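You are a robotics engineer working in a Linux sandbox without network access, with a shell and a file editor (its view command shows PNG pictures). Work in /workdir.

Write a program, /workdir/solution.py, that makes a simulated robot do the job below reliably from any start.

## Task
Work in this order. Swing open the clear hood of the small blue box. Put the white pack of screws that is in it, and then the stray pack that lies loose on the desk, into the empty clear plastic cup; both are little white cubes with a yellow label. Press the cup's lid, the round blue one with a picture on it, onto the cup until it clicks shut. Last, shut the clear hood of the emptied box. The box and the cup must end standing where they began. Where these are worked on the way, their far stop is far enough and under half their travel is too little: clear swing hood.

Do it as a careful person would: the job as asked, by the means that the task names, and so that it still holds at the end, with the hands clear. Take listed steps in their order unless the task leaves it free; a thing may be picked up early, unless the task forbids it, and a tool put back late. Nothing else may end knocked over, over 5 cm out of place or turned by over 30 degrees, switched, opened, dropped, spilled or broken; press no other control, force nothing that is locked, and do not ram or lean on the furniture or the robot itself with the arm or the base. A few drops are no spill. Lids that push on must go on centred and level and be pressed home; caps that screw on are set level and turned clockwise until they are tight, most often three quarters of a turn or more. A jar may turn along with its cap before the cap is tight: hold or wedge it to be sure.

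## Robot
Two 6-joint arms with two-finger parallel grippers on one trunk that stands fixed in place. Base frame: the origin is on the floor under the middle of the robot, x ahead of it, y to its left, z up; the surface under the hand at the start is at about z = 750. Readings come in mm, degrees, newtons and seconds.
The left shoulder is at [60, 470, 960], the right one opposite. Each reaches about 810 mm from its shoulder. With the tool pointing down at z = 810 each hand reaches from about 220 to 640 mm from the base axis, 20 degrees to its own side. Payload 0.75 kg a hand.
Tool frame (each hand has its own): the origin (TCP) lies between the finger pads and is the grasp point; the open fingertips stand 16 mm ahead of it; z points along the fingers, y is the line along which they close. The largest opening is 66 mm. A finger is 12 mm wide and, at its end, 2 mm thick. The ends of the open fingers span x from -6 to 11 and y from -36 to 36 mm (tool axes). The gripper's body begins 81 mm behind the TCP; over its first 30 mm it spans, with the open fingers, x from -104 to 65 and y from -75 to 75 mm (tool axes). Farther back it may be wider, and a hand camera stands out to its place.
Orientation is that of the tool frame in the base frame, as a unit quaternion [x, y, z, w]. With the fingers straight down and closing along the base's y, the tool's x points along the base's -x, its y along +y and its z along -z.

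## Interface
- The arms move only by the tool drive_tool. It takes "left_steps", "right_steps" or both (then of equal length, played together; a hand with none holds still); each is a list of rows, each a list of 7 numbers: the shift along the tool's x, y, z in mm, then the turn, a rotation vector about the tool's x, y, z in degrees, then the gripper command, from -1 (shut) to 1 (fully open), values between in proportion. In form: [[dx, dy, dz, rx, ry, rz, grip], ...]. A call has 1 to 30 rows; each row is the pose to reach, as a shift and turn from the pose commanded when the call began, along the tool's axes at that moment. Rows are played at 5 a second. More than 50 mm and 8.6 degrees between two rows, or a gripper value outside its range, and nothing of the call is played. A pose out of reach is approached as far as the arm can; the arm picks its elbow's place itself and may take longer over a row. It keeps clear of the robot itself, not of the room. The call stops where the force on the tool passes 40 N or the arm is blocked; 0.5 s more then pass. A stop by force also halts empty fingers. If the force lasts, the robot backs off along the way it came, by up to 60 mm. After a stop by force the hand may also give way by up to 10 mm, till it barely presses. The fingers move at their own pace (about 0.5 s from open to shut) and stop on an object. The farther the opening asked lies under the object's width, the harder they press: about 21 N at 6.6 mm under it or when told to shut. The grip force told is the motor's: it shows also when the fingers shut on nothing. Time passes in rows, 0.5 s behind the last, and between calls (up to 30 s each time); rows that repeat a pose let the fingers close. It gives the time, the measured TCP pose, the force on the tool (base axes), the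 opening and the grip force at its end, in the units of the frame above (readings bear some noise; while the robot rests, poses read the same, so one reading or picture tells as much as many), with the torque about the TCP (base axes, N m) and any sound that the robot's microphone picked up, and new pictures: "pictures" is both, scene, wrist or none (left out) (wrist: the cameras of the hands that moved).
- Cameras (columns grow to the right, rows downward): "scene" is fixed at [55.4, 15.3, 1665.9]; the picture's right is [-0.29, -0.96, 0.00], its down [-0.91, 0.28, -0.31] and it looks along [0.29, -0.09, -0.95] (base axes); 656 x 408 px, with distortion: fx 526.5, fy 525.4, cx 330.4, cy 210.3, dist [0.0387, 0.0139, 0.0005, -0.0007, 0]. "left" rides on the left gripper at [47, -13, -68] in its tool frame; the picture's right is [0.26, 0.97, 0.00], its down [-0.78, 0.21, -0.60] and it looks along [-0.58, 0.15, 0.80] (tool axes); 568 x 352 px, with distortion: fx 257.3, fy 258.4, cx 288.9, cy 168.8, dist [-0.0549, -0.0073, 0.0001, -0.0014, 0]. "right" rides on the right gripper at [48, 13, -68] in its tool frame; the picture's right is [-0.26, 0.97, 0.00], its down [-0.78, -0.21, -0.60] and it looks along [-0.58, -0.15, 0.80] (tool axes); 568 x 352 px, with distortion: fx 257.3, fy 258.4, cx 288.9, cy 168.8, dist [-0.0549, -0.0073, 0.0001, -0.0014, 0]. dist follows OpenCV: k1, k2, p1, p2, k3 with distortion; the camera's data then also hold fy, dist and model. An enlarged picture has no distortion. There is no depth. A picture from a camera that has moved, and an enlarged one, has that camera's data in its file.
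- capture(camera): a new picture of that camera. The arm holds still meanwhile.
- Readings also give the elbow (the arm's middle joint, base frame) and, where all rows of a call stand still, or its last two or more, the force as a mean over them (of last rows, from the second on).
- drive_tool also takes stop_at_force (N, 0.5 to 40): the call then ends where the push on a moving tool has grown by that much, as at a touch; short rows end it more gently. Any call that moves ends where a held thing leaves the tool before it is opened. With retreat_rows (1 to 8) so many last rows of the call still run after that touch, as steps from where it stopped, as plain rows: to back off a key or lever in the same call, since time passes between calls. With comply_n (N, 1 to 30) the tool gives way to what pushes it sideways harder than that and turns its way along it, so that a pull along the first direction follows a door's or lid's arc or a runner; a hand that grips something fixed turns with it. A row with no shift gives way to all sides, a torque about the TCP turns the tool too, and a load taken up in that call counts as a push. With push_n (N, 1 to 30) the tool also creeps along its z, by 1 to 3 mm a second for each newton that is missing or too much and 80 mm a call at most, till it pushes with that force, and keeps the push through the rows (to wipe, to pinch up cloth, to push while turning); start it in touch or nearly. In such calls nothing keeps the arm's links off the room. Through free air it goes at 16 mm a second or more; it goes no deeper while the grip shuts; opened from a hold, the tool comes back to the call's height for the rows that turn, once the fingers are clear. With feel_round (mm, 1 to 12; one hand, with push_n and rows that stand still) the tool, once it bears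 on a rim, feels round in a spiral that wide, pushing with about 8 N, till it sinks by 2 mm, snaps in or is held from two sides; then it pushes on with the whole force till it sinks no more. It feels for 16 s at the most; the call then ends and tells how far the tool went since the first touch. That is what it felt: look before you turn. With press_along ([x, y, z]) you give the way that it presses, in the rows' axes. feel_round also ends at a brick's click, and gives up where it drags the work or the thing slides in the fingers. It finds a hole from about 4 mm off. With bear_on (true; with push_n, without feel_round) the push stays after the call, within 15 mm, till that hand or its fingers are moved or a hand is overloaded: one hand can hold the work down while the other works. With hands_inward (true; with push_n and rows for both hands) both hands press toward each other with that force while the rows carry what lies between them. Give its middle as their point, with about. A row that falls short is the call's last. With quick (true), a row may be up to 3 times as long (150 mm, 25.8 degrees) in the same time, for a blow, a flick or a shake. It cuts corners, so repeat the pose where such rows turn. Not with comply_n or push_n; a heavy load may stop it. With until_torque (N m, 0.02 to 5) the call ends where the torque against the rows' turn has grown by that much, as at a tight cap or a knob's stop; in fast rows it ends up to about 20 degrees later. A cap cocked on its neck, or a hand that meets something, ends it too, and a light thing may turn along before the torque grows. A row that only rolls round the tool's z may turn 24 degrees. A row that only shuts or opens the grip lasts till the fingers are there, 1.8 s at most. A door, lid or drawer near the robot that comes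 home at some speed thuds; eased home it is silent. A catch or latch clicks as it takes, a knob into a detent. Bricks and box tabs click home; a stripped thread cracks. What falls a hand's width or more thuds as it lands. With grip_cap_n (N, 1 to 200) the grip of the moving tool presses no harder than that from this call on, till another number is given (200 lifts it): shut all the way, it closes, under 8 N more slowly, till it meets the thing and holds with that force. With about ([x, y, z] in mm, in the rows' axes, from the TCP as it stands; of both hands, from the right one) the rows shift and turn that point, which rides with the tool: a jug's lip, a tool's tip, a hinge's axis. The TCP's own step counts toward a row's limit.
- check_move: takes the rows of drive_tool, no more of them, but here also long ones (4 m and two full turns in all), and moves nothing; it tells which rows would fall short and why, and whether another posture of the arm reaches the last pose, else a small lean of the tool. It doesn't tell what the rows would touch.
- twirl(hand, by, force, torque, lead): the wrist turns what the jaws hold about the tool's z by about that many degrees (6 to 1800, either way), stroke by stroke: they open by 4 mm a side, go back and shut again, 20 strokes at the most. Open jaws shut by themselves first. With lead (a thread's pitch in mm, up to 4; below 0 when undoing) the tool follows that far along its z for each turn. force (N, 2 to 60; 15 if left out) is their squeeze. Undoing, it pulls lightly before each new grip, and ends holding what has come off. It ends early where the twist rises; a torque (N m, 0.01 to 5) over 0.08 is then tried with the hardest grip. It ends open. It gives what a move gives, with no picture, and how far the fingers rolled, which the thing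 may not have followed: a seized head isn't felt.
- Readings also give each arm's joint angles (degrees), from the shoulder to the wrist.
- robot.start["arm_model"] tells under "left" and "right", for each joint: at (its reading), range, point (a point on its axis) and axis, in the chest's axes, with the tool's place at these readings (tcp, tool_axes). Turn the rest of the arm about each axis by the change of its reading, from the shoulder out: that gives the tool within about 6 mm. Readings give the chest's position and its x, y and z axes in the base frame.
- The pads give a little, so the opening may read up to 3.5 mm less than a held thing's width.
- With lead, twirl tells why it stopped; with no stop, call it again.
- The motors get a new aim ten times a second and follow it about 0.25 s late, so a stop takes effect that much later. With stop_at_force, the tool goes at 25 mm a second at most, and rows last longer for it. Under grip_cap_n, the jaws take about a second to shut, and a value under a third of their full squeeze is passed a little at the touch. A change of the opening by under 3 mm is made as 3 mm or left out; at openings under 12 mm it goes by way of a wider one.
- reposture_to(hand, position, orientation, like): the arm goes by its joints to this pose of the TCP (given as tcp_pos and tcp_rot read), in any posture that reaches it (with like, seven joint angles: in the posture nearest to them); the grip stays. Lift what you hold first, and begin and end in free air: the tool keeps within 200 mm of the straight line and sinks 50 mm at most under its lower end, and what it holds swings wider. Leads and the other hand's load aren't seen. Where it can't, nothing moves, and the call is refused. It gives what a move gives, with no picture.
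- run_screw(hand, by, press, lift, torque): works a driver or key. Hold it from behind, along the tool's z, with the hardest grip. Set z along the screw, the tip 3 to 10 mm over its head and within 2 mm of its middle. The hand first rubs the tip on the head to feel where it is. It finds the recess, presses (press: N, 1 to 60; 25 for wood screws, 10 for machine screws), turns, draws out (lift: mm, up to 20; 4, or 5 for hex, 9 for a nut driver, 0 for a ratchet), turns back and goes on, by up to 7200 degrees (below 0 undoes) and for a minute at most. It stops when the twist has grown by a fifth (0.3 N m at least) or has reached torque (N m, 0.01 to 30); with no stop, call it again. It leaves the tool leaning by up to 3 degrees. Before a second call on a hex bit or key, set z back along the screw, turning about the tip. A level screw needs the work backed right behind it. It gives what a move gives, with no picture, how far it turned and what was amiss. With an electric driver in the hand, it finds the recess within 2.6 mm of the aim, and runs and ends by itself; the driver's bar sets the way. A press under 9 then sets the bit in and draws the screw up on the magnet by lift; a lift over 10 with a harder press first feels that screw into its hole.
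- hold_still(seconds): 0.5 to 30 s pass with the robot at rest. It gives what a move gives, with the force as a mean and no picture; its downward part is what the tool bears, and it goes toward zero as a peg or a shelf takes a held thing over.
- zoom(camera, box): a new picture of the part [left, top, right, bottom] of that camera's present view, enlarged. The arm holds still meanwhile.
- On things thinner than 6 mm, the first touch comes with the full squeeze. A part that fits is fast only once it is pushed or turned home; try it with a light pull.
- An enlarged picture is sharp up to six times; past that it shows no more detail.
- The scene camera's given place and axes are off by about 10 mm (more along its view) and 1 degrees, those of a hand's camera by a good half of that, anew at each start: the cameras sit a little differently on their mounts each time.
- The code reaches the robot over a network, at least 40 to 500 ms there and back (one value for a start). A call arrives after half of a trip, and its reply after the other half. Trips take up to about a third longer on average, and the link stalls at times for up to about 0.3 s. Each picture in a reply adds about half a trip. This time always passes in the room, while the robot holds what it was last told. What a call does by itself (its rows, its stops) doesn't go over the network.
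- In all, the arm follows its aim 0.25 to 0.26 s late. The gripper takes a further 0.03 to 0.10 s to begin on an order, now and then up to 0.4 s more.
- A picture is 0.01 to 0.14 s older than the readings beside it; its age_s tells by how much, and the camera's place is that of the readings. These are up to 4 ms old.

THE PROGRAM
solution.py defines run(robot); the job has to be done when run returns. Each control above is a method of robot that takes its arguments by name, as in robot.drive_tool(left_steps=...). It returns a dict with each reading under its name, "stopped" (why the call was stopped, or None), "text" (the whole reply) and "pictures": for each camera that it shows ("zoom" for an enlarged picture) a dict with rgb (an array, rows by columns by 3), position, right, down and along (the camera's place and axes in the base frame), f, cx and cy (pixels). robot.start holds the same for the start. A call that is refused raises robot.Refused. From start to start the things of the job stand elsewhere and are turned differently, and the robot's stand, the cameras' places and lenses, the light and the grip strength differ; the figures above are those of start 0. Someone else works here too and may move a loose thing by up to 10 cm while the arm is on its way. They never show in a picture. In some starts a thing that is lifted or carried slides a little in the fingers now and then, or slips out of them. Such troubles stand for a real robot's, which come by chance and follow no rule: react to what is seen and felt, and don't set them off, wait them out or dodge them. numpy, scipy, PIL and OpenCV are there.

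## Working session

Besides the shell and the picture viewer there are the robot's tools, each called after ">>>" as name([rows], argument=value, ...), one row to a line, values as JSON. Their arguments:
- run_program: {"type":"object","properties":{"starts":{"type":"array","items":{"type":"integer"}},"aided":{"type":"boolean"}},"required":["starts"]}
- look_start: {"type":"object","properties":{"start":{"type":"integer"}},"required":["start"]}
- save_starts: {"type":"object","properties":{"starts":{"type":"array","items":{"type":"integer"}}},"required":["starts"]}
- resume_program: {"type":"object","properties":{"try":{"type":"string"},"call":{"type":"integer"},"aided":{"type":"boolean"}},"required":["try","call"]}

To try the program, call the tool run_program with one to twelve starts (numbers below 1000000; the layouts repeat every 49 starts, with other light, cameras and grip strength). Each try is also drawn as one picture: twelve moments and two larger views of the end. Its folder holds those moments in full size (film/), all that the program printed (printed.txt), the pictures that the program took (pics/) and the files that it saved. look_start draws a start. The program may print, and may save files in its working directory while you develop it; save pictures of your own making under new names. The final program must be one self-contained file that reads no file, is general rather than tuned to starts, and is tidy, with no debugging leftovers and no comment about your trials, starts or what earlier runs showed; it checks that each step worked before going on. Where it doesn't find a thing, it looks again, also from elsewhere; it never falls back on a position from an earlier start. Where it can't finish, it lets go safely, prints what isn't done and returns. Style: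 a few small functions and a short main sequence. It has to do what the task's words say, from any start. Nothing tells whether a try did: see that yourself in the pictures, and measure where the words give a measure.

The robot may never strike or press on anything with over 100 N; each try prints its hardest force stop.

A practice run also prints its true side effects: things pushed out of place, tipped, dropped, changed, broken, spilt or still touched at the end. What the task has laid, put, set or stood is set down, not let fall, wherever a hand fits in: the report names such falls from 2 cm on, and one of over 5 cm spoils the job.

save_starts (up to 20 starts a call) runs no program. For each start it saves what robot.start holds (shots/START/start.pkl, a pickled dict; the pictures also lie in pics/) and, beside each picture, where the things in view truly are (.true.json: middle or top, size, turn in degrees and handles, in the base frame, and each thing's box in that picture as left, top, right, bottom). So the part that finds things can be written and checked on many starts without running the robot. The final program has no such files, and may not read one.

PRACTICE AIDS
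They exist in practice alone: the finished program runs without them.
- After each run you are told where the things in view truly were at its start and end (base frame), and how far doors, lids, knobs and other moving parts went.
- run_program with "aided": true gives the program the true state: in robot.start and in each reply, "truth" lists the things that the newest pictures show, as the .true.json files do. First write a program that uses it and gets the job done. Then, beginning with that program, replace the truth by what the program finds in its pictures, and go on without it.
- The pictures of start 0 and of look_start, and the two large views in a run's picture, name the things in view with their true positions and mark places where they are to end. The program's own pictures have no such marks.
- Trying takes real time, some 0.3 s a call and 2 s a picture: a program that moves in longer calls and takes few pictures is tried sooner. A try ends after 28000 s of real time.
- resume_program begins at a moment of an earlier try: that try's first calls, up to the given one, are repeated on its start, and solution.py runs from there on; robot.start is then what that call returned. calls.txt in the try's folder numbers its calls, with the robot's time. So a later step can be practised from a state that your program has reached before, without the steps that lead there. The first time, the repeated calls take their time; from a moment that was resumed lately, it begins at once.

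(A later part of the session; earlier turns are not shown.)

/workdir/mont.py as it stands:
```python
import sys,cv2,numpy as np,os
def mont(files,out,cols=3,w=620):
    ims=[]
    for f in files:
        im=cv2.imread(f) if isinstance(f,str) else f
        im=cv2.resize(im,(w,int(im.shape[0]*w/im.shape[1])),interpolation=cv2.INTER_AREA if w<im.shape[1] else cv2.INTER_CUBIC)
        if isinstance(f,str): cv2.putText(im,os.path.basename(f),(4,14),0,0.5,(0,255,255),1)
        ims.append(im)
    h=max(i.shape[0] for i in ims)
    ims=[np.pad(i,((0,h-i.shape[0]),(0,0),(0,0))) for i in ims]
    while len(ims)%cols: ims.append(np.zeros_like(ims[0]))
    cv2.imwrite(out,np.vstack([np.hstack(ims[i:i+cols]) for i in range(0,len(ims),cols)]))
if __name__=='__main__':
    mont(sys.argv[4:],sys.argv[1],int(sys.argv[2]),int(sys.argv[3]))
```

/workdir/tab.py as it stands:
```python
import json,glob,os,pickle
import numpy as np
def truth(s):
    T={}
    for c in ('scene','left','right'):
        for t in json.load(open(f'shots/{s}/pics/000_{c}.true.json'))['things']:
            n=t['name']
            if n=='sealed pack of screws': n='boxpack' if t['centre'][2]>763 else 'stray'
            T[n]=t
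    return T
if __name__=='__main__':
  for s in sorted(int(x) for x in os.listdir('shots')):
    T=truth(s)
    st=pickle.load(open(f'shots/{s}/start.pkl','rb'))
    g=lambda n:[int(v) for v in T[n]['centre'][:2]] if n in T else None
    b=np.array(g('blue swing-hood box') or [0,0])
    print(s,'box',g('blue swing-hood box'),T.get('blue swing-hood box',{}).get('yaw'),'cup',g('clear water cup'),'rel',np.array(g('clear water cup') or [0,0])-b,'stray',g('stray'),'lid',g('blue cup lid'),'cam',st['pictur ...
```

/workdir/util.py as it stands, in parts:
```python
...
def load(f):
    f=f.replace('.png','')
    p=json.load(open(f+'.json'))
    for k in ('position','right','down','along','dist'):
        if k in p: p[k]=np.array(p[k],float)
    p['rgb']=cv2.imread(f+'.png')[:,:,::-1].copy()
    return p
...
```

>>> run_program(starts=[1263,1264,1265,1266,1267,1268,1269,1270,1271,1272,1273,1274])

```text
start 1263: the program ran to its end; ended at 944 s after 498 calls; force stops 0; side effects: white bottle tipped; white bottle was pushed out of place; water cup was pushed out of place; picture: runs/061_start1263/film.png
truly, at the start (base frame, mm): clear swing hood middle [518.0, 125.0, 803.0], turned to -0.0 degrees (shut 0.0, open 72.0); sealed pack of screws middle [517.0, 125.0, 765.0], turned -90.0 degrees; clear water cup middle [398.0, 132.0, 795.0], turned -132.0 degrees; sealed pack of screws middle [434.0, -133.0, 761.0], turned 80.0 degrees; blue cup lid middle [480.0, -200.0, 863.0], turned -90.0 degrees; white talc bottle middle [480.0, -200.0, 803.0], turned -90.0 degrees; blue bottle cap middle [588.0, 329.0, 1061.0], turned -50.0 degrees; blue swing-hood box middle [529.0, 125.0, 772.0], turned -90.0 degrees; large water bottle middle [588.0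, 329.0, 907.0], turned -50.0 degrees; loudspeaker module middle [584.0, -118.0, 755.0], turned -87.0 degrees; white phone battery middle [633.0, -96.0, 755.0], turned -87.0 degrees; opened grey phone middle [647.0, -95.0, 753.0], turned -87.0 degrees; used tissue wad middle [646.0, -151.0, 753.0]; red precision screwdriver middle [659.0, 4.0, 754.0], turned -131.0 degrees; black main board middle [696.0, -92.0, 755.0], turned -87.0 degrees
truly, at the end (base frame, mm): clear swing hood middle [521.0, 125.0, 797.0], turned to 72.0 degrees (shut 0.0, open 72.0); sealed pack of screws middle [355.0, -23.0, 781.0], turned -123.0 degrees; clear water cup middle [356.0, -22.0, 795.0], turned -136.0 degrees; sealed pack of screws middle [356.0, -25.0, 803.0], turned -61.0 degrees; blue bottle cap middle [588.0, 329.0, 1061.0], turned -50.0 degrees; large water bottle middle [588.0, 329.0, 907.0], turned -50.0 degrees; black head mount plate middle [574.0, -445.0, 758.0], turned -86.0 degrees; light blue taped cable middle [586.0, -603.0, 713.0]
truly, parts that move: clear swing hood turns from 0 (shut) to 72 (open) degrees: -0 at the start, -0 to 72 on the way, 72 at the end; watch bracelet end turns from 0 (shut) to 100 (open) degrees: -0 at the start, -0 to -0 on the way, -0 at the end
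Trouble: the lid is not where it was
The lid does not show.
Trouble: the lid has shifted in the fingers
The lid does not show.
Trouble: the lid has shifted in the fingers
The lid does not show.
Trouble: a thing is not to be seen
The lid does not show.
The lid does not show.
Trouble: a thing is not to be seen
The lid does not show.
Trouble: a thing is not to be seen
Not done: press the lid onto the cup, bring the cup back, shut the hood, leave the cup where it began

start 1264: the program ran to its end; ended at 630 s after 318 calls; force stops 0; side effects: none; picture: runs/061_start1264/film.png
truly, at the start (base frame, mm): clear swing hood middle [468.0, 125.0, 803.0], turned to -0.0 degrees (shut 0.0, open 72.0); sealed pack of screws middle [467.0, 125.0, 765.0], turned -90.0 degrees; clear water cup middle [308.0, 59.0, 795.0], turned 45.0 degrees; sealed pack of screws middle [217.0, -288.0, 761.0], turned 121.0 degrees; blue cup lid middle [430.0, -200.0, 863.0], turned -90.0 degrees; blue bottle cap middle [538.0, 329.0, 1061.0], turned -50.0 degrees; large water bottle middle [538.0, 329.0, 907.0], turned -50.0 degrees; white talc bottle middle [430.0, -200.0, 803.0], turned -90.0 degrees; blue swing-hood box middle [479.0, 125.0, 772.0], turned -90.0 degrees; loudspeaker module middle [534.0, -118.0, 755.0], turned -87.0 degrees; red precision screwdriver middle [609.0, 4.0, 754.0], turned -131.0 degrees; white phone battery middle [583.0, -96.0, 755.0], turned -87.0 degrees; steel wristwatch middle [732.0, 112.0, 899.0], turned -62.0 degrees; opened grey phone middle [597.0, -95.0, 753.0], turned -87.0 degrees
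truly, at the end (base frame, mm): clear swing hood middle [470.0, 121.0, 803.0], turned to -0.0 degrees (shut 0.0, open 72.0); sealed pack of screws middle [305.0, 58.0, 780.0], turned -31.0 degrees; clear water cup middle [306.0, 59.0, 795.0], turned 34.0 degrees; blue bottle cap middle [538.0, 329.0, 1061.0], turned -50.0 degrees; large water bottle middle [538.0, 329.0, 907.0], turned -50.0 degrees; black head mount plate middle [524.0, -445.0, 758.0], turned -86.0 degrees; short side strap middle [522.0, -409.0, 757.0]; light blue taped cable middle [536.0, -603.0, 713.0]; black head strap middle [568.0, -447.0, 759.0]; blue cup lid middle [306.0, 59.0, 840.0], turned -71.0 degrees
truly, parts that move: clear swing hood turns from 0 (shut) to 72 (open) degrees: -0 at the start, -0 to 72 on the way, -0 at the end; watch bracelet end turns from 0 (shut) to 100 (open) degrees: -0 at the start, -0 to -0 on the way, -0 at the end
Done.

start 1265: the program ran to its end; ended at 542 s after 283 calls; force stops 0; side effects: none; picture: runs/061_start1265/film.png
truly, at the start (base frame, mm): clear swing hood middle [418.0, 75.0, 803.0], turned to -0.0 degrees (shut 0.0, open 72.0); sealed pack of screws middle [417.0, 75.0, 765.0], turned -90.0 degrees; clear water cup middle [289.0, -51.0, 795.0], turned -67.0 degrees; sealed pack of screws middle [244.0, -349.0, 761.0], turned 110.0 degrees; blue cup lid middle [380.0, -250.0, 863.0], turned -90.0 degrees; blue bottle cap middle [488.0, 279.0, 1061.0], turned -50.0 degrees; white talc bottle middle [380.0, -250.0, 803.0], turned -90.0 degrees; large water bottle middle [488.0, 279.0, 907.0], turned -50.0 degrees; blue swing-hood box middle [429.0, 75.0, 772.0], turned -90.0 degrees; loudspeaker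 module middle [484.0, -168.0, 755.0], turned -87.0 degrees; white phone battery middle [533.0, -146.0, 755.0], turned -87.0 degrees; used tissue wad middle [546.0, -201.0, 753.0]; opened grey phone middle [547.0, -145.0, 753.0], turned -87.0 degrees; red precision screwdriver middle [559.0, -46.0, 754.0], turned -131.0 degrees; steel wristwatch middle [682.0, 62.0, 899.0], turned -62.0 degrees; green main board middle [566.0, -300.0, 755.0], turned 112.0 degrees
truly, at the end (base frame, mm): clear swing hood middle [417.0, 73.0, 803.0], turned to -0.0 degrees (shut 0.0, open 72.0); sealed pack of screws middle [293.0, -51.0, 780.0], turned 150.0 degrees; clear water cup middle [292.0, -52.0, 795.0], turned -68.0 degrees; blue bottle cap middle [488.0, 279.0, 1061.0], turned -50.0 degrees; large water bottle middle [488.0, 279.0, 907.0], turned -50.0 degrees; black head mount plate middle [474.0, -495.0, 758.0], turned -86.0 degrees; short side strap middle [472.0, -459.0, 757.0]; light blue taped cable middle [486.0, -653.0, 713.0]; white talc bottle cap middle [380.0, -250.0, 855.0], turned -90.0 degrees; warmer switch middle [437.0, 714.0, 783.0], slid to -0.0 (shut 0.0, open 16.0); white talc bottle middle [380.0, -250.0, 803.0], turned -90.0 degrees
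truly, parts that move: clear swing hood turns from 0 (shut) to 72 (open) degrees: -0 at the start, -0 to 72 on the way, -0 at the end; warmer switch slides from 0 (shut) to 16 (open) mm: -0 at the start, -0 to -0 on the way, -0 at the end; watch bracelet end turns from 0 (shut) to 100 (open) degrees: -0 at the start, -0 to -0 on the way, -0 at the end
Done.

start 1266: the program ran to its end; ended at 597 s after 316 calls; force stops 0; side effects: none; picture: runs/061_start1266/film.png
truly, at the start (base frame, mm): clear swing hood middle [518.0, 125.0, 803.0], turned to -0.0 degrees (shut 0.0, open 72.0); sealed pack of screws middle [517.0, 125.0, 765.0], turned -90.0 degrees; clear water cup middle [341.0, 98.0, 795.0], turned 123.0 degrees; sealed pack of screws middle [396.0, -215.0, 761.0], turned -11.0 degrees; blue cup lid middle [480.0, -200.0, 863.0], turned -90.0 degrees; white talc bottle middle [480.0, -200.0, 803.0], turned -90.0 degrees; loudspeaker module middle [584.0, -118.0, 755.0], turned -87.0 degrees; blue bottle cap middle [588.0, 329.0, 1061.0], turned -50.0 degrees; blue swing-hood box middle [529.0, 125.0, 772.0], turned -90.0 degrees; white phone battery middle [633.0, -96.0, 755.0], turned -87.0 degrees; opened grey phone middle [647.0, -95.0, 753.0], turned -87.0 degrees; used tissue wad middle [646.0, -151.0, 753.0]; red precision screwdriver middle [659.0, 4.0, 754.0], turned -131.0 degrees; large water bottle middle [588.0, 329.0, 907.0], turned -50.0 degrees; black main board middle [696.0, -92.0, 755.0], turned -87.0 degrees
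truly, at the end (base frame, mm): clear swing hood middle [515.0, 128.0, 803.0], turned to -0.0 degrees (shut 0.0, open 72.0); sealed pack of screws middle [343.0, 100.0, 780.0], turned -129.0 degrees; clear water cup middle [344.0, 101.0, 795.0], turned 115.0 degrees; large water bottle middle [588.0, 329.0, 907.0], turned -50.0 degrees; blue cup lid middle [344.0, 101.0, 840.0], turned -61.0 degrees; black head mount plate middle [574.0, -445.0, 758.0], turned -86.0 degrees
truly, parts that move: clear swing hood turns from 0 (shut) to 72 (open) degrees: -0 at the start, -0 to 72 on the way, -0 at the end; watch bracelet end turns from 0 (shut) to 100 (open) degrees: -0 at the start, -0 to -0 on the way, -0 at the end
The lid does not show.
Done.

start 1267: the program ran to its end; ended at 538 s after 231 calls; force stops 0; side effects: none; picture: runs/061_start1267/film.png
truly, at the start (base frame, mm): clear swing hood middle [518.0, 75.0, 803.0], turned to -0.0 degrees (shut 0.0, open 72.0); sealed pack of screws middle [517.0, 75.0, 765.0], turned -90.0 degrees; clear water cup middle [259.0, -151.0, 795.0], turned 71.0 degrees; sealed pack of screws middle [352.0, -296.0, 761.0], turned 126.0 degrees; blue cup lid middle [480.0, -250.0, 863.0], turned -90.0 degrees; white talc bottle middle [480.0, -250.0, 803.0], turned -90.0 degrees; blue bottle cap middle [588.0, 279.0, 1061.0], turned -50.0 degrees; blue swing-hood box middle [529.0, 75.0, 772.0], turned -90.0 degrees; large water bottle middle [588.0, 279.0, 907.0], turned -50.0 degrees
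truly, at the end (base frame, mm): clear swing hood middle [513.0, 78.0, 803.0], turned to -0.0 degrees (shut 0.0, open 72.0); clear water cup middle [263.0, -150.0, 795.0], turned 76.0 degrees; large water bottle middle [588.0, 279.0, 907.0], turned -50.0 degrees; black head mount plate middle [574.0, -494.0, 758.0], turned -86.0 degrees; short side strap middle [572.0, -459.0, 757.0]; white talc bottle cap middle [480.0, -250.0, 855.0], turned -90.0 degrees
truly, parts that move: clear swing hood turns from 0 (shut) to 72 (open) degrees: -0 at the start, -0 to 72 on the way, -0 at the end; watch bracelet end turns from 0 (shut) to 100 (open) degrees: -0 at the start, -0 to -0 on the way, -0 at the end
Done.

start 1268: the program ran to its end; ended at 464 s after 247 calls; force stops 1, the hardest at 40 N; side effects: none; picture: runs/061_start1268/film.png
truly, at the start (base frame, mm): clear swing hood middle [468.0, 75.0, 803.0], turned to -0.0 degrees (shut 0.0, open 72.0); sealed pack of screws middle [467.0, 75.0, 765.0], turned -90.0 degrees; clear water cup middle [368.0, -133.0, 795.0], turned 130.0 degrees; sealed pack of screws middle [379.0, -390.0, 761.0], turned -120.0 degrees; blue cup lid middle [430.0, -250.0, 863.0], turned -90.0 degrees; white talc bottle middle [430.0, -250.0, 803.0], turned -90.0 degrees; blue bottle cap middle [538.0, 279.0, 1061.0], turned -50.0 degrees; blue swing-hood box middle [479.0, 75.0, 772.0], turned -90.0 degrees; large water bottle middle [538.0, 279.0, 907.0], turned -50.0 degrees; loudspeaker module middle [534.0, -168.0, 755.0], turned -87.0 degrees; used tissue wad middle [596.0, -201.0, 753.0]; white phone battery middle [583.0, -146.0, 755.0], turned -87.0 degrees; red precision screwdriver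 middle [609.0, -46.0, 754.0], turned -131.0 degrees; opened grey phone middle [597.0, -145.0, 753.0], turned -87.0 degrees; short side strap middle [522.0, -459.0, 757.0]; green main board middle [616.0, -300.0, 755.0], turned 112.0 degrees
truly, at the end (base frame, mm): clear swing hood middle [464.0, 75.0, 803.0], turned to 0.0 degrees (shut 0.0, open 72.0); clear water cup middle [366.0, -131.0, 795.0], turned 128.0 degrees; blue bottle cap middle [538.0, 279.0, 1061.0], turned -50.0 degrees; large water bottle middle [538.0, 279.0, 907.0], turned -50.0 degrees; black head mount plate middle [524.0, -494.0, 758.0], turned -86.0 degrees; short side strap middle [522.0, -459.0, 757.0]; black head strap middle [568.0, -496.0, 759.0]; light blue taped cable middle [536.0, -653.0, 713.0]; white talc bottle cap middle [430.0, -250.0, 855.0], turned -90.0 degrees
truly, parts that move: clear swing hood turns from 0 (shut) to 72 (open) degrees: -0 at the start, -0 to 72 on the way, 0 at the end; watch bracelet end turns from 0 (shut) to 100 (open) degrees: -0 at the start, -0 to -0 on the way, -0 at the end
Done.

start 1269: the program ran to its end; ended at 572 s after 308 calls; force stops 0; side effects: none; picture: runs/061_start1269/film.png
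truly, at the start (base frame, mm): clear swing hood middle [518.0, 75.0, 803.0], turned to -0.0 degrees (shut 0.0, open 72.0); sealed pack of screws middle [517.0, 75.0, 765.0], turned -90.0 degrees; clear water cup middle [438.0, 30.0, 795.0], turned -109.0 degrees; sealed pack of screws middle [321.0, -161.0, 761.0], turned 159.0 degrees; blue cup lid middle [480.0, -250.0, 863.0], turned -90.0 degrees; white talc bottle middle [480.0, -250.0, 803.0], turned -90.0 degrees; blue bottle cap middle [588.0, 279.0, 1061.0], turned -50.0 degrees; large water bottle middle [588.0, 279.0, 907.0], turned -50.0 degrees; loudspeaker module middle [584.0, -168.0, 755.0], turned -87.0 degrees; blue swing-hood box middle [529.0, 75.0, 772.0], turned -90.0 degrees; white phone battery middle [633.0, -146.0, 755.0], turned -87.0 degrees; opened grey phone middle [647.0, -145.0, 753.0], turned -87.0 degrees; used tissue wad middle [646.0, -201.0, 753.0]; red precision screwdriver middle [659.0, -46.0, 754.0], turned -131.0 degrees
truly, at the end (base frame, mm): clear swing hood middle [517.0, 73.0, 803.0], turned to -0.0 degrees (shut 0.0, open 72.0); sealed pack of screws middle [439.0, 28.0, 780.0], turned -129.0 degrees; clear water cup middle [439.0, 27.0, 795.0], turned -104.0 degrees; blue bottle cap middle [588.0, 279.0, 1061.0], turned -50.0 degrees; large water bottle middle [588.0, 279.0, 907.0], turned -50.0 degrees; black head mount plate middle [574.0, -494.0, 758.0], turned -86.0 degrees; short side strap middle [572.0, -459.0, 757.0]; white talc bottle cap middle [480.0, -250.0, 855.0], turned -90.0 degrees; light blue taped cable middle [586.0, -653.0, 713.0]; black head strap middle [618.0, -496.0, 759.0]
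truly, parts that move: clear swing hood turns from 0 (shut) to 72 (open) degrees: -0 at the start, -0 to 72 on the way, -0 at the end; watch bracelet end turns from 0 (shut) to 100 (open) degrees: -0 at the start, -0 to -0 on the way, -0 at the end; black phone power key slides from 0 (shut) to 1 (open) mm: -0 at the start, -0 to -0 on the way, -0 at the end
Done.

start 1270: the program ran to its end; ended at 441 s after 237 calls; force stops 0; side effects: none; picture: runs/061_start1270/film.png
truly, at the start (base frame, mm): clear swing hood middle [418.0, 75.0, 803.0], turned to -0.0 degrees (shut 0.0, open 72.0); sealed pack of screws middle [417.0, 75.0, 765.0], turned -90.0 degrees; clear water cup middle [266.0, -64.0, 795.0], turned -105.0 degrees; sealed pack of screws middle [380.0, -111.0, 761.0], turned -118.0 degrees; blue cup lid middle [380.0, -250.0, 863.0], turned -90.0 degrees; blue bottle cap middle [488.0, 279.0, 1061.0], turned -50.0 degrees; large water bottle middle [488.0, 279.0, 907.0], turned -50.0 degrees; blue swing-hood box middle [429.0, 75.0, 772.0], turned -90.0 degrees; white talc bottle middle [380.0, -250.0, 803.0], turned -90.0 degrees; loudspeaker module middle [484.0, -168.0, 755.0], turned -87.0 degrees; steel wristwatch middle [682.0, 62.0, 899.0], turned -62.0 degrees; red precision screwdriver middle [559.0, -46.0, 754.0], turned -131.0 degrees; white phone battery middle [533.0, -146.0, 755.0], turned -87.0 degrees; watch bracelet end middle [710.0, 78.0, 897.0], turned to -0.0 degrees (shut 0.0, open 100.0); small black screwdriver middle [604.0, 43.0, 753.0], turned 58.0 degrees; used tissue wad middle [546.0, -201.0, 753.0]
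truly, at the end (base frame, mm): clear swing hood middle [422.0, 76.0, 803.0], turned to -0.0 degrees (shut 0.0, open 72.0); sealed pack of screws middle [267.0, -63.0, 780.0], turned 146.0 degrees; sealed pack of screws middle [268.0, -62.0, 802.0], turned -114.0 degrees; blue bottle cap middle [488.0, 279.0, 1061.0], turned -50.0 degrees; large water bottle middle [488.0, 279.0, 907.0], turned -50.0 degrees; black head mount plate middle [474.0, -495.0, 758.0], turned -86.0 degrees; short side strap middle [472.0, -459.0, 757.0]; black head strap middle [518.0, -497.0, 759.0]; light blue taped cable middle [486.0, -653.0, 713.0]; white talc bottle cap middle [380.0, -250.0, 855.0], turned -90.0 degrees; warmer switch middle [437.0, 714.0, 783.0], slid to -0.0 (shut 0.0, open 16.0); white talc bottle middle [380.0, -250.0, 803.0], turned -90.0 degrees
truly, parts that move: clear swing hood turns from 0 (shut) to 72 (open) degrees: -0 at the start, -0 to 72 on the way, -0 at the end; watch bracelet end turns from 0 (shut) to 100 (open) degrees: -0 at the start, -0 to -0 on the way, -0 at the end; warmer switch slides from 0 (shut) to 16 (open) mm: -0 at the start, -0 to -0 on the way, -0 at the end
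Done.

start 1271: the program ran to its end; ended at 582 s after 306 calls; force stops 0; side effects: none; picture: runs/061_start1271/film.png
truly, at the start (base frame, mm): clear swing hood middle [418.0, 125.0, 803.0], turned to -0.0 degrees (shut 0.0, open 72.0); sealed pack of screws middle [417.0, 125.0, 765.0], turned -90.0 degrees; clear water cup middle [293.0, 18.0, 795.0], turned 40.0 degrees; sealed pack of screws middle [369.0, -142.0, 761.0], turned 100.0 degrees; blue bottle cap middle [488.0, 329.0, 1061.0], turned -50.0 degrees; blue cup lid middle [380.0, -200.0, 863.0], turned -90.0 degrees; white talc bottle middle [380.0, -200.0, 803.0], turned -90.0 degrees; large water bottle middle [488.0, 329.0, 907.0], turned -50.0 degrees; blue swing-hood box middle [429.0, 125.0, 772.0], turned -90.0 degrees; loudspeaker module middle [484.0, -118.0, 755.0], turned -87.0 degrees; white phone battery middle [533.0, -96.0, 755.0], turned -87.0 degrees; opened grey phone middle [547.0, -95.0, 753.0], turned -87.0 degrees; used tissue wad middle [546.0, -151.0, 753.0]; steel wristwatch middle [682.0, 112.0, 899.0], turned -62.0 degrees; red precision screwdriver middle [559.0, 4.0, 754.0], turned -131.0 degrees
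truly, at the end (base frame, mm): clear swing hood middle [417.0, 122.0, 803.0], turned to 0.0 degrees (shut 0.0, open 72.0); sealed pack of screws middle [290.0, 16.0, 780.0], turned 168.0 degrees; clear water cup middle [291.0, 17.0, 795.0], turned 52.0 degrees; sealed pack of screws middle [289.0, 14.0, 802.0], turned -20.0 degrees; large water bottle middle [488.0, 329.0, 907.0], turned -50.0 degrees; black head mount plate middle [474.0, -445.0, 758.0], turned -86.0 degrees; light blue taped cable middle [486.0, -603.0, 713.0]; short side strap middle [472.0, -409.0, 757.0]; black head strap middle [518.0, -447.0, 759.0]
truly, parts that move: clear swing hood turns from 0 (shut) to 72 (open) degrees: -0 at the start, -0 to 72 on the way, 0 at the end; watch bracelet end turns from 0 (shut) to 100 (open) degrees: -0 at the start, -0 to -0 on the way, -0 at the end; warmer switch slides from 0 (shut) to 16 (open) mm: -0 at the start, -0 to -0 on the way, -0 at the end
Done.

start 1272: the program ran to its end; ended at 570 s after 266 calls; force stops 0; side effects: none; picture: runs/061_start1272/film.png
truly, at the start (base frame, mm): clear swing hood middle [518.0, 125.0, 803.0], turned to -0.0 degrees (shut 0.0, open 72.0); sealed pack of screws middle [517.0, 125.0, 765.0], turned -90.0 degrees; clear water cup middle [338.0, -15.0, 795.0], turned -162.0 degrees; sealed pack of screws middle [254.0, -82.0, 761.0], turned -47.0 degrees; blue cup lid middle [480.0, -200.0, 863.0], turned -90.0 degrees; warmer switch middle [537.0, 764.0, 783.0], slid to -0.0 (shut 0.0, open 16.0); white talc bottle middle [480.0, -200.0, 803.0], turned -90.0 degrees; screen warmer middle [620.0, 830.0, 785.0], turned -90.0 degrees
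truly, at the end (base frame, mm): clear swing hood middle [512.0, 127.0, 803.0], turned to -0.0 degrees (shut 0.0, open 72.0); sealed pack of screws middle [339.0, -15.0, 781.0], turned -34.0 degrees; clear water cup middle [339.0, -16.0, 795.0], turned -163.0 degrees; sealed pack of screws middle [341.0, -14.0, 803.0], turned -36.0 degrees; blue bottle cap middle [588.0, 329.0, 1061.0], turned -50.0 degrees; large water bottle middle [588.0, 329.0, 907.0], turned -50.0 degrees; black head mount plate middle [574.0, -444.0, 758.0], turned -86.0 degrees
truly, parts that move: clear swing hood turns from 0 (shut) to 72 (open) degrees: -0 at the start, -0 to 72 on the way, -0 at the end; warmer switch slides from 0 (shut) to 16 (open) mm: -0 at the start, -0 to -0 on the way, -0 at the end; watch bracelet end turns from 0 (shut) to 100 (open) degrees: -0 at the start, -0 to -0 on the way, -0 at the end
Trouble: the pack is not where it was
Done.

start 1273: the program ran to its end; ended at 552 s after 299 calls; force stops 0; side effects: none; picture: runs/061_start1273/film.png
truly, at the start (base frame, mm): clear swing hood middle [418.0, 125.0, 803.0], turned to -0.0 degrees (shut 0.0, open 72.0); sealed pack of screws middle [417.0, 125.0, 765.0], turned -90.0 degrees; clear water cup middle [224.0, 47.0, 795.0], turned 128.0 degrees; sealed pack of screws middle [302.0, -123.0, 761.0], turned -113.0 degrees; blue cup lid middle [380.0, -200.0, 863.0], turned -90.0 degrees; blue bottle cap middle [488.0, 329.0, 1061.0], turned -50.0 degrees; white talc bottle middle [380.0, -200.0, 803.0], turned -90.0 degrees; large water bottle middle [488.0, 329.0, 907.0], turned -50.0 degrees; blue swing-hood box middle [429.0, 125.0, 772.0], turned -90.0 degrees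; loudspeaker module middle [484.0, -118.0, 755.0], turned -87.0 degrees; white phone battery middle [533.0, -96.0, 755.0], turned -87.0 degrees; used tissue wad middle [546.0, -151.0, 753.0]; opened grey phone middle [547.0, -95.0, 753.0], turned -87.0 degrees; steel wristwatch middle [682.0, 112.0, 899.0], turned -62.0 degrees; red precision screwdriver middle [559.0, 4.0, 754.0], turned -131.0 degrees; green main board middle [566.0, -250.0, 755.0], turned 112.0 degrees
truly, at the end (base frame, mm): clear swing hood middle [414.0, 123.0, 803.0], turned to -0.0 degrees (shut 0.0, open 72.0); clear water cup middle [222.0, 46.0, 795.0], turned 133.0 degrees; sealed pack of screws middle [224.0, 48.0, 802.0], turned 165.0 degrees; large water bottle middle [488.0, 329.0, 907.0], turned -50.0 degrees; black head mount plate middle [474.0, -445.0, 758.0], turned -86.0 degrees; light blue taped cable middle [486.0, -603.0, 713.0]; short side strap middle [472.0, -409.0, 757.0]; black head strap middle [518.0, -447.0, 759.0]; blue cup lid middle [222.0, 46.0, 840.0], turned -71.0 degrees; white talc bottle cap middle [380.0, -200.0, 855.0], turned -90.0 degrees
truly, parts that move: clear swing hood turns from 0 (shut) to 72 (open) degrees: -0 at the start, -0 to 72 on the way, -0 at the end; warmer switch slides from 0 (shut) to 16 (open) mm: -0 at the start, -0 to -0 on the way, -0 at the end; watch bracelet end turns from 0 (shut) to 100 (open) degrees: -0 at the start, -0 to -0 on the way, -0 at the end
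Done.

start 1274: the program ran to its end; ended at 577 s after 319 calls; force stops 0; side effects: none; picture: runs/061_start1274/film.png
truly, at the start (base frame, mm): clear swing hood middle [418.0, 75.0, 803.0], turned to -0.0 degrees (shut 0.0, open 72.0); sealed pack of screws middle [417.0, 75.0, 765.0], turned -90.0 degrees; clear water cup middle [337.0, 113.0, 795.0], turned -92.0 degrees; sealed pack of screws middle [289.0, -217.0, 761.0], turned -124.0 degrees; blue bottle cap middle [488.0, 279.0, 1061.0], turned -50.0 degrees; blue cup lid middle [380.0, -250.0, 863.0], turned -90.0 degrees; large water bottle middle [488.0, 279.0, 907.0], turned -50.0 degrees; white talc bottle middle [380.0, -250.0, 803.0], turned -90.0 degrees; blue swing-hood box middle [429.0, 75.0, 772.0], turned -90.0 degrees; loudspeaker module middle [484.0, -168.0, 755.0], turned -87.0 degrees; white phone battery middle [533.0, -146.0, 755.0], turned -87.0 degrees; steel wristwatch middle [682.0, 62.0, 899.0], turned -62.0 degrees
truly, at the end (base frame, mm): clear swing hood middle [415.0, 78.0, 803.0], turned to -0.0 degrees (shut 0.0, open 72.0); sealed pack of screws middle [336.0, 113.0, 780.0], turned 140.0 degrees; clear water cup middle [335.0, 112.0, 795.0], turned -92.0 degrees; large water bottle middle [488.0, 279.0, 907.0], turned -50.0 degrees; black head mount plate middle [474.0, -495.0, 758.0], turned -86.0 degrees; short side strap middle [472.0, -459.0, 757.0]; blue cup lid middle [335.0, 112.0, 840.0], turned -53.0 degrees; black head strap middle [518.0, -497.0, 759.0]; light blue taped cable middle [486.0, -653.0, 713.0]; warmer switch middle [437.0, 714.0, 783.0], slid to -0.0 (shut 0.0, open 16.0); white talc bottle cap middle [380.0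, -250.0, 855.0], turned -90.0 degrees; white talc bottle middle [380.0, -250.0, 803.0], turned -90.0 degrees
truly, parts that move: clear swing hood turns from 0 (shut) to 72 (open) degrees: -0 at the start, -0 to 72 on the way, -0 at the end; warmer switch slides from 0 (shut) to 16 (open) mm: -0 at the start, -0 to -0 on the way, -0 at the end; watch bracelet end turns from 0 (shut) to 100 (open) degrees: -0 at the start, -0 to -0 on the way, -0 at the end
Done.
```

```bash
cd /workdir; ls runs/061_start1263/film; grep -n "capture" runs/061_start1263/calls.txt | tr '\n' ';'; ls runs/061_start1263/pics | grep png | awk -F_ '$1>150 && $1<330' | tr '\n' ' '
```

```text
00_0s.png
01_51s.png
02_87s.png
03_129s.png
04_187s.png
05_264s.png
06_326s.png
07_449s.png
08_600s.png
09_742s.png
10_832s.png
11_944s.png
7:7 19.1 s capture;197:197 359.0 s capture;288:288 537.5 s capture;420:420 788.6 s capture;157_right.png 159_zoom.png 161_zoom.png 169_zoom.png 170_zoom.png 172_right.png 174_zoom.png 176_zoom.png 179_zoom.png 186_right.png 193_right.png 196_zoom.png 198_zoom.png 200_zoom.png 209_zoom.png 211_zoom.png 217_zoom.png 218_zoom.png 220_zoom.png 223_zoom.png 227_zoom.png 231_scene.png 232_zoom.png 233_zoom.png 234_zoom.png 235_zoom.png 236_zoom.png 237_zoom.png 238_zoom.png 239_zoom.png 244_zoom.png 248_zoom.png 251_zoom.png 254_zoom.png 262_zoom.png 266_zoom.png 270_zoom.png 274_zoom.png 282_zoom.png 285_zoom.png 294_zoom.png 297_zoom.png 299_zoom.png 303_zoom.png 305_zoom.png 308_zoom.png 316_zoom.png 329_scene.png 
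```

View /workdir/runs/061_start1263/film.png

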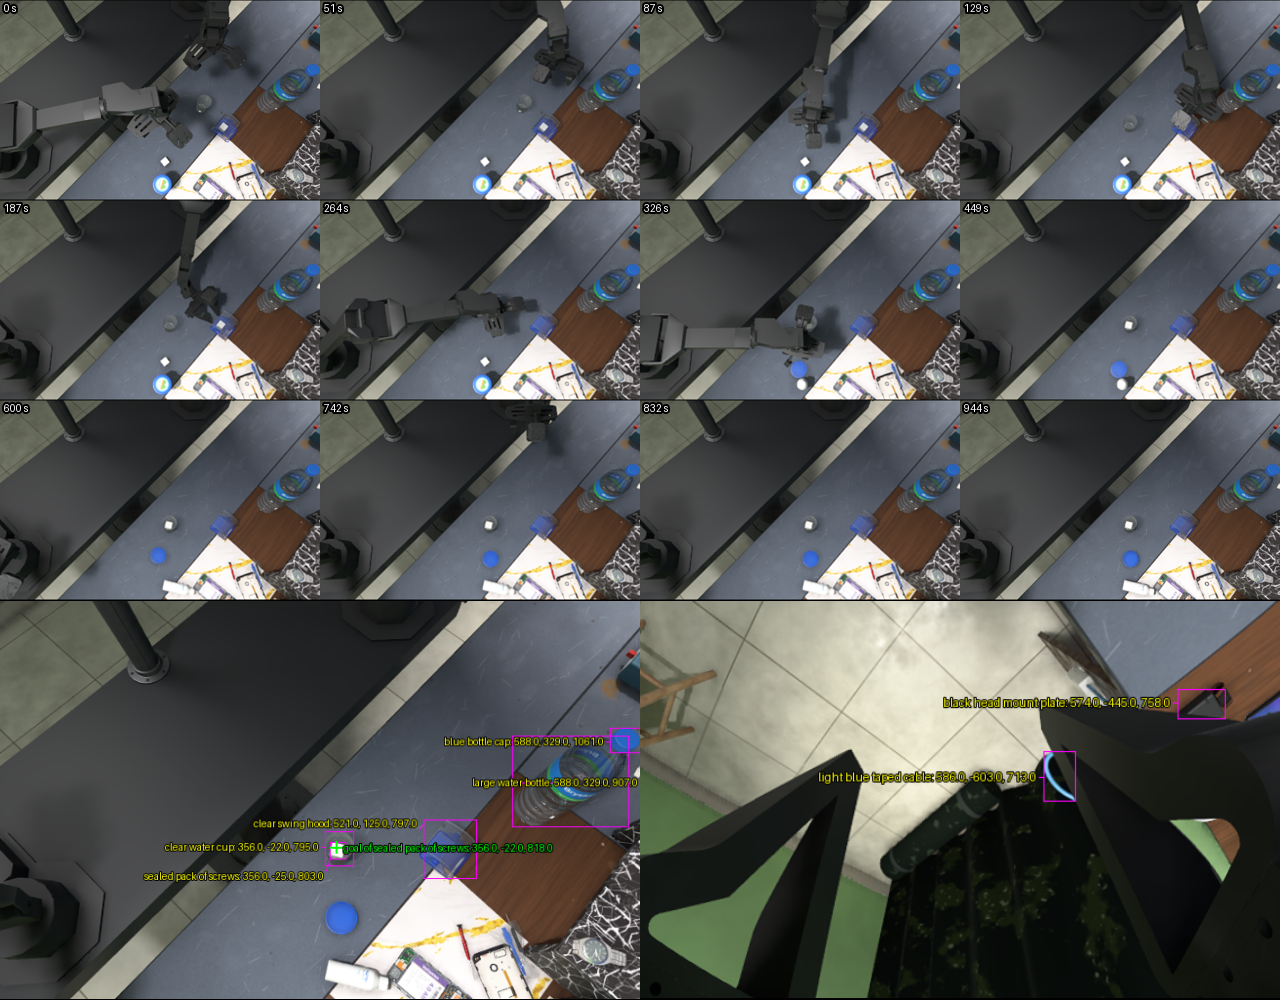

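```bash
cd /workdir && python - <<'EOF'
import cv2,glob,json,numpy as np
from mont import mont
d='runs/061_start1263/pics/'
ims=[]
for f in '172_right 186_right 193_right 196_zoom 198_zoom 200_zoom 209_zoom 223_zoom'.split():
    im=cv2.resize(cv2.imread(d+f+'.png'),(380,260)); j=json.load(open(d+f+'.json')); print(f,j['position'],j['along'],j['right'])
    cv2.putText(im,f,(3,15),0,.5,(0,255,255),1); ims.append(im)
mont(ims,'v/a.png',4,380)
EOF
sed -n '150,178p' runs/061_start1263/calls.txt | tr '\n' ';'
```

```text
172_right [391.3, -149.9, 1013.2] [0.2007, 0.1787, -0.9632] [-0.9212, 0.3688, -0.1235]
186_right [372.2, -137.6, 1011.1] [0.3029, -0.0302, -0.9526] [-0.3136, 0.9407, -0.1295]
193_right [440.7, -212.1, 1006.6] [-0.1537, 0.5359, -0.8302] [-0.9491, -0.3138, -0.0268]
196_zoom [440.4, -212.9, 1004.5] [-0.1551, 0.5399, -0.8273] [-0.9507, -0.3092, -0.0234]
198_zoom [420.9, -176.0, 935.1] [-0.1619, 0.5384, -0.8271] [-0.9473, -0.3196, -0.0227]
200_zoom [419.3, -174.0, 888.9] [-0.1613, 0.5398, -0.8262] [-0.9472, -0.3198, -0.024]
209_zoom [391.6, -117.9, 1017.9] [0.4362, 0.4018, -0.8052] [-0.7301, 0.681, -0.0557]
223_zoom [322.7, -55.2, 945.3] [0.4431, 0.4269, -0.7883] [-0.7427, 0.6672, -0.0562]
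150 279.6 s drive_tool;151 280.6 s drive_tool;152 282.4 s drive_tool;153 285.5 s drive_tool;154 288.3 s drive_tool;155 290.7 s drive_tool;156 293.9 s drive_tool;157 296.0 s drive_tool;158 298.0 s drive_tool;159 299.5 s drive_tool;160 301.7 s drive_tool;161 304.1 s drive_tool;162 309.9 s drive_tool;163 310.9 s drive_tool;164 311.4 s zoom;165 313.5 s drive_tool;166 313.6 s zoom;167 315.2 s drive_tool;168 315.3 s zoom;169 316.6 s drive_tool;170 318.4 s drive_tool;171 321.5 s drive_tool;172 324.1 s drive_tool;173 326.3 s drive_tool;174 330.4 s drive_tool;175 331.4 s drive_tool;176 331.5 s zoom;177 333.9 s drive_tool;178 334.0 s zoom;
```

View /workdir/v/a.png

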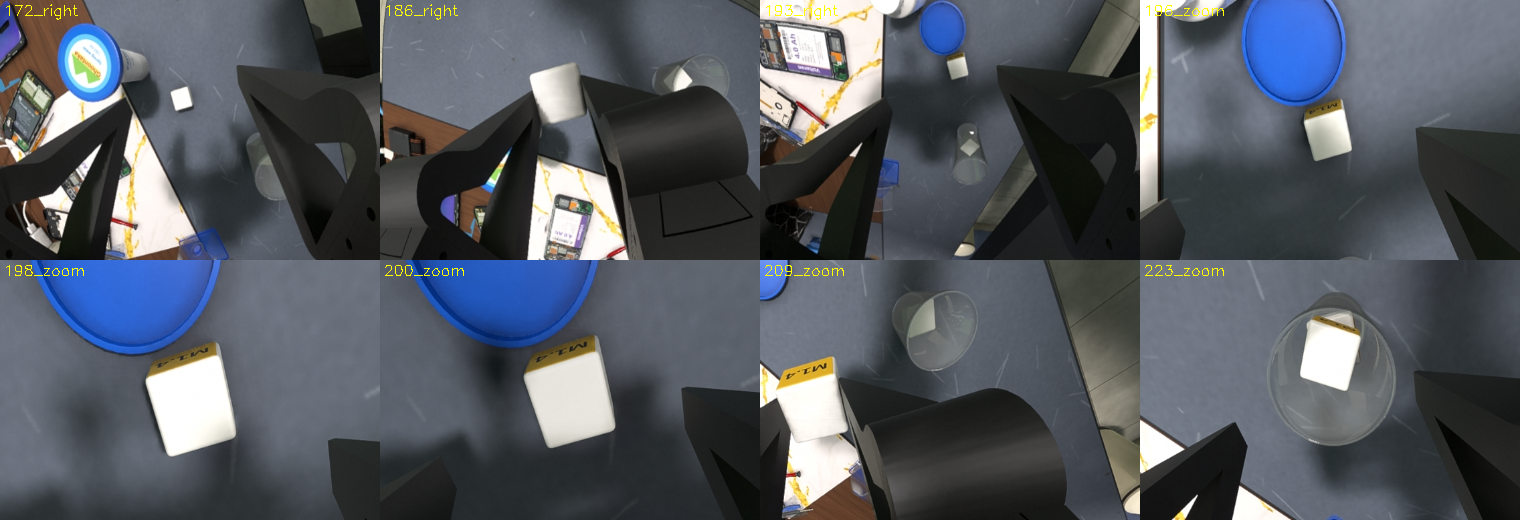

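```bash
cd /workdir && cat > solution.py <<'EOF'
def run(robot):
    s=robot.start
    print(s['right_tcp_pos'],s['right_tcp_rot'],s['right_width'],s['right_contact_force'])
    r=robot.capture(camera="scene")
    print([(t['name'],t.get('middle')) for t in r['truth'] if 'lid' in t['name'] or 'screws' in t['name'] or 'talc' in t['name']])
    r=robot.capture(camera="right")
    print([(t['name'],t.get('middle')) for t in r['truth'] if 'lid' in t['name'] or 'screws' in t['name'] or 'talc' in t['name']])
EOF
cat sim.py | head -70; cat simp.py | head -40
```

```text
"""Kinematic dry run of the whole job with true positions: reach, wrist singularity, clearances."""
import sys,pickle,time,traceback
from tab import truth
def log(*a): pass
def TRUTH(*a): return ''
def STATE(*a): return []
def LOOK(*a): pass
for f in ('a_arm','b_see','c_things','d_hand','e_job'): exec(open(f'/workdir/src/{f}.py').read())
np.set_printoptions(precision=0,suppress=True)
FRICTION={1:np.zeros(6),-1:np.zeros(6)}; STIFFNESS=1e9
class Rb:
    class Refused(Exception): pass
    def __init__(s,n):
        s.start=pickle.load(open(f'shots/{n}/start.pkl','rb')); s.r={k:v for k,v in s.start.items() if k.startswith(('left_','right_'))}
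        s.arms={a:Arm(s,a) for a in ('left','right')}; s.notes={}; s.rows=0; s.heard=''
    def note(s,k,v):
        fr=[f.name for f in traceback.extract_stack() if f.name not in ('note','drive_tool','send','follow','move','<module>','run','attempt','<lambda>','one','wrap')]
        if v<s.notes.get(k,(1e9,))[0]: s.notes[k]=(v,'/'.join(fr[-3:]))
    def drive_tool(s,left_steps=None,right_steps=None,**k):
        side='left' if left_steps else 'right'; rows=np.array(left_steps or right_steps); a=s.arms[side]; p0,r0=a.pos,a.rot; pp,rr=p0,r0
        hand=getattr(s.job,side); text=s.heard; s.heard=''
        for row in rows:
            p,r=p0+r0@row[:3],r0@turn(row[3:6]); s.rows+=1
            if np.linalg.norm(p-pp)>50 or np.linalg.norm(turn_of(r@rr.T))>8.6: raise s.Refused('step')
            pp,rr=p,r; q,_,miss=a.inverse(p,r,a.joints); s.note('jump',-np.abs(q-a.joints).max()); a.joints=q
            if miss>1: text+='out of reach'
            s.note('wrist',q[4]); s.note('elbow',q[2])
            w=33*(row[6]+1); pts=p+(hull(max(w,s.r[side+'_width']))+TIP)@r.T
            s.note('mount',clearance(pts,[])); s.note('desk',pts[:,2].min()-DESK)
            for n,t in s.W.items():
                if n=='bottle':
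                    d=np.maximum(apart(pts,t.pos)-np.interp(pts[:,2],(980,1050),(43,17)),pts[:,2]-1068).min(); s.note(n,d)
                elif not(hand.load and hand.load.name==n) and not(n==s.focus or {n,s.focus}<={'box','pack'} or {n,s.focus}=={'lid','stand'}): s.note(n,clearance(pts,[t]))
        a.locate()
        w=33*(rows[-1][6]+1)
        if w==0 and 'grip_cap_n' in k: w=s.job.things[s.focus].kind.width-1
        elif w==0 and hand.load: w=s.r[side+'_width']
        s.r.update({side+'_tcp_pos':a.pos,side+'_tcp_rot':Rotation.from_matrix(a.rot).as_quat(),side+'_joint angles':np.insert(a.joints,2,0),side+'_width':w,side+'_contact_force':[0,0,0]})
        if hand.load and hand.load.name in s.W: s.W[hand.load.name]=s.W[hand.load.name]._replace(pos=a.pos+a.rot@hand.load.offset)
        return {**s.r,'stopped':None,'text':text}
def S(k,p,yaw=0,e=()): return Sight(k,at_height(p,k.level),turn([0,0,yaw]),vec(*e),1)
def one(n,mod=None):
    rb=Rb(n); T=truth(n); b=T['clear swing hood']['pivot'] if 'clear swing hood' in T else [522,75,0]
    W=rb.W={'box':S(BOX,b,0,[0]),'lid':S(LID,[b[0]+7-49,b[1]-325]),'cup':S(CUP,T['clear water cup']['centre']),'stray':S(PACK,T['stray']['centre'],(T['stray']['yaw']+45)%90-45),'bottle':S(CUP,[b[0]+66,b[1]+204]),'pack':S(BOXED,[b[0]-5,b[1]])}
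    home0=W['cup'].pos
    if mod: mod(W)
    rb.focus=None; G=globals(); O={k:G[k] for k in ('Job','survey','twist_hood','roll_hood','press_lid','snap','release','put_in_cup','lay_lid','carry_cup','set_down','home_in','view_box','print') if k in G}; out=[]
    class J(Job):
        def __init__(s,r): super().__init__(r); rb.job=s; s.homes['cup']=home0
        def see(s,hand,name,radius=20):
            rb.focus=name; t=W[name]; t=t._replace(kind=s.things[name].kind,pos=at_height(t.pos,s.things[name].kind.level)); hand.seen[t.kind.name]=np.c_[np.zeros((5,6)),np.r_[t.pos,0,0]]
            v=hand.camera.moved(hand.pos,hand.rot); px=v.pixel(t.pos); rb.note('inview',min(px.min(),(v.size-px).min())/v.scale(t.pos)-t.kind.radius)
            s.things[name]=t; return t
    def survey(job,v):
        job.things.update({k:W[k] for k in job.wanted}); view_box(job); job.see(overlook(job,W['cup'].pos),'cup')
    def tw(job,a,p):
        O['twist_hood'](job,a,p); W['box']=W['box']._replace(extra=vec(max(0,W['box'].extra[0]+a[0]-a[-1]))); job.left.clicked=a is SHUTTING
    def ro(job,a,b): O['roll_hood'](job,a,b); W['box']=W['box']._replace(extra=vec(np.clip(W['box'].extra[0]+b-a,3,72)))
    def pr(job): O['press_lid'](job); job.right.clicked=True
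    def sn(view,model,pos,rot,*a): return Sight(None,pos,rot,(),1)
    def put(job,name): O['put_in_cup'](job,name); del W[name]
    def lay(job): W['stand']=W['lid']._replace(kind=STAND); O['lay_lid'](job); del W['lid']
    def cc(job,sp,h,r,**k):
        p=W["cup"].pos; O["carry_cup"](job,sp,h,r,**k); out.append("cup%d%s%.0f%s"%(apart(p,W["cup"].pos),h.side[0],abs(np.degrees(np.arcsin(r[2,0]))),"late" if job.left.clicked else "" if "lid" in W else "back"))
    def sd(job,hand):
        name=hand.load.name; O['set_down'](job,hand); W[name]=job.things[name]; out.append('%s:%s%s'%(hand.side[0],name,(W[name].pos-W['box'].pos)[:2]))
    def hi(job,hand,name,*a): rb.focus=name; return O['home_in'](job,hand,name,*a)
    def vb(job): rb.focus='box'; return O['view_box'](job)
    G.update(Job=J,survey=survey,twist_hood=tw,roll_hood=ro,press_lid=pr,snap=sn,put_in_cup=put,lay_lid=lay,carry_cup=cc,set_down=sd,home_in=hi,view_box=vb,print=lambda *a:out.append(' '.join(map(str,a))))
    G['way_home']=lambda job:(job.use(job.left).park(),at_height(job.homes['cup']-job.things['cup'].pos,0))[1]
"""dry run with errors in the places: python simp.py seed0 seed1 [layouts]"""
from sim import *
import sim
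from multiprocessing import Pool
def f(a):
    n,seed=a; rng=np.random.default_rng(seed*100+n)
    def mod(W):
        common=rng.normal(0,6,2)
        for k in W:
            d=common+(0 if k in('box','pack','bottle') else rng.normal(0,3,2))
            W[k]=W[k]._replace(pos=W[k].pos+[*d,0],rot=turn([0,0,rng.normal(0,2) if k=='stray' else 0])@W[k].rot)
    try: return '%d: '%seed+sim.one(n,mod)
    except Exception as e: return '%d: %d crash %r'%(seed,n,e)
if __name__=='__main__':
    L=[int(a) for a in sys.argv[3:]] or [s for s in range(49) if s!=5]
    with Pool(2) as p:
        for r in p.imap(f,[(n,s) for s in range(int(sys.argv[1]),int(sys.argv[2])) for n in L]): print(r,flush=True)
```

>>> resume_program(try="runs/061_start1263", call=157, aided=true)

```text
start 1263: the program ran to its end; ended at 296 s after 2 calls; force stops 0; side effects: water cup was pushed out of place; spare screws is still touched; water cup/cap is still touched; picture: runs/062_start1263/film.png
truly, at the start (base frame, mm): clear swing hood middle [518.0, 125.0, 803.0], turned to -0.0 degrees (shut 0.0, open 72.0); sealed pack of screws middle [517.0, 125.0, 765.0], turned -90.0 degrees; clear water cup middle [398.0, 132.0, 795.0], turned -132.0 degrees; sealed pack of screws middle [434.0, -133.0, 761.0], turned 80.0 degrees; blue cup lid middle [480.0, -200.0, 863.0], turned -90.0 degrees; white talc bottle middle [480.0, -200.0, 803.0], turned -90.0 degrees; blue bottle cap middle [588.0, 329.0, 1061.0], turned -50.0 degrees; blue swing-hood box middle [529.0, 125.0, 772.0], turned -90.0 degrees; large water bottle middle [588.0, 329.0, 907.0], turned -50.0 degrees; loudspeaker module middle [584.0, -118.0, 755.0], turned -87.0 degrees; white phone battery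 middle [633.0, -96.0, 755.0], turned -87.0 degrees; opened grey phone middle [647.0, -95.0, 753.0], turned -87.0 degrees; used tissue wad middle [646.0, -151.0, 753.0]; red precision screwdriver middle [659.0, 4.0, 754.0], turned -131.0 degrees; black main board middle [696.0, -92.0, 755.0], turned -87.0 degrees
truly, at the end (base frame, mm): clear swing hood middle [521.0, 125.0, 797.0], turned to 72.0 degrees (shut 0.0, open 72.0); sealed pack of screws middle [353.0, -21.0, 782.0], turned -118.0 degrees; clear water cup middle [354.0, -20.0, 795.0], turned -131.0 degrees; sealed pack of screws middle [403.0, -132.0, 788.0], turned 29.0 degrees; white talc bottle middle [480.0, -200.0, 803.0], turned -90.0 degrees; white talc bottle cap middle [480.0, -200.0, 855.0], turned -90.0 degrees; blue cup lid middle [480.0, -200.0, 864.0], turned -90.0 degrees; loudspeaker module middle [584.0, -118.0, 755.0], turned -87.0 degrees; white phone battery middle [633.0, -96.0, 755.0], turned -87.0 degrees; used tissue wad middle [646.0, -151.0, 753.0]; opened grey phone middle [647.0, -95.0, 753.0], turned -87.0 degrees; blue swing-hood box middle [515.0, 125.0, 772.0], turned -89.0 degrees; red precision screwdriver middle [659.0, 4.0, 754.0], turned -131.0 degrees; black main board middle [696.0, -92.0, 755.0], turned -87.0 degrees; blue bottle cap middle [588.0, 329.0, 1061.0], turned -50.0 degrees; blue pry stick middle [723.0, 65.0, 753.0], turned -120.0 degrees
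truly, parts that move: clear swing hood turns from 0 (shut) to 72 (open) degrees: -0 at the start, -0 to 72 on the way, 72 at the end; watch bracelet end turns from 0 (shut) to 100 (open) degrees: -0 at the start, -0 to -0 on the way, -0 at the end
[410.1, -128.1, 801.5] [-0.275, 0.942, -0.072, -0.177] 25.2 [-16.5, -16.4, 3.3]
[('sealed pack of screws', None), ('sealed pack of screws', None), ('white talc bottle', None), ('blue cup lid', None)]
[('sealed pack of screws', None), ('sealed pack of screws', None), ('white talc bottle', None), ('white talc bottle cap', None), ('blue cup lid', None)]
```

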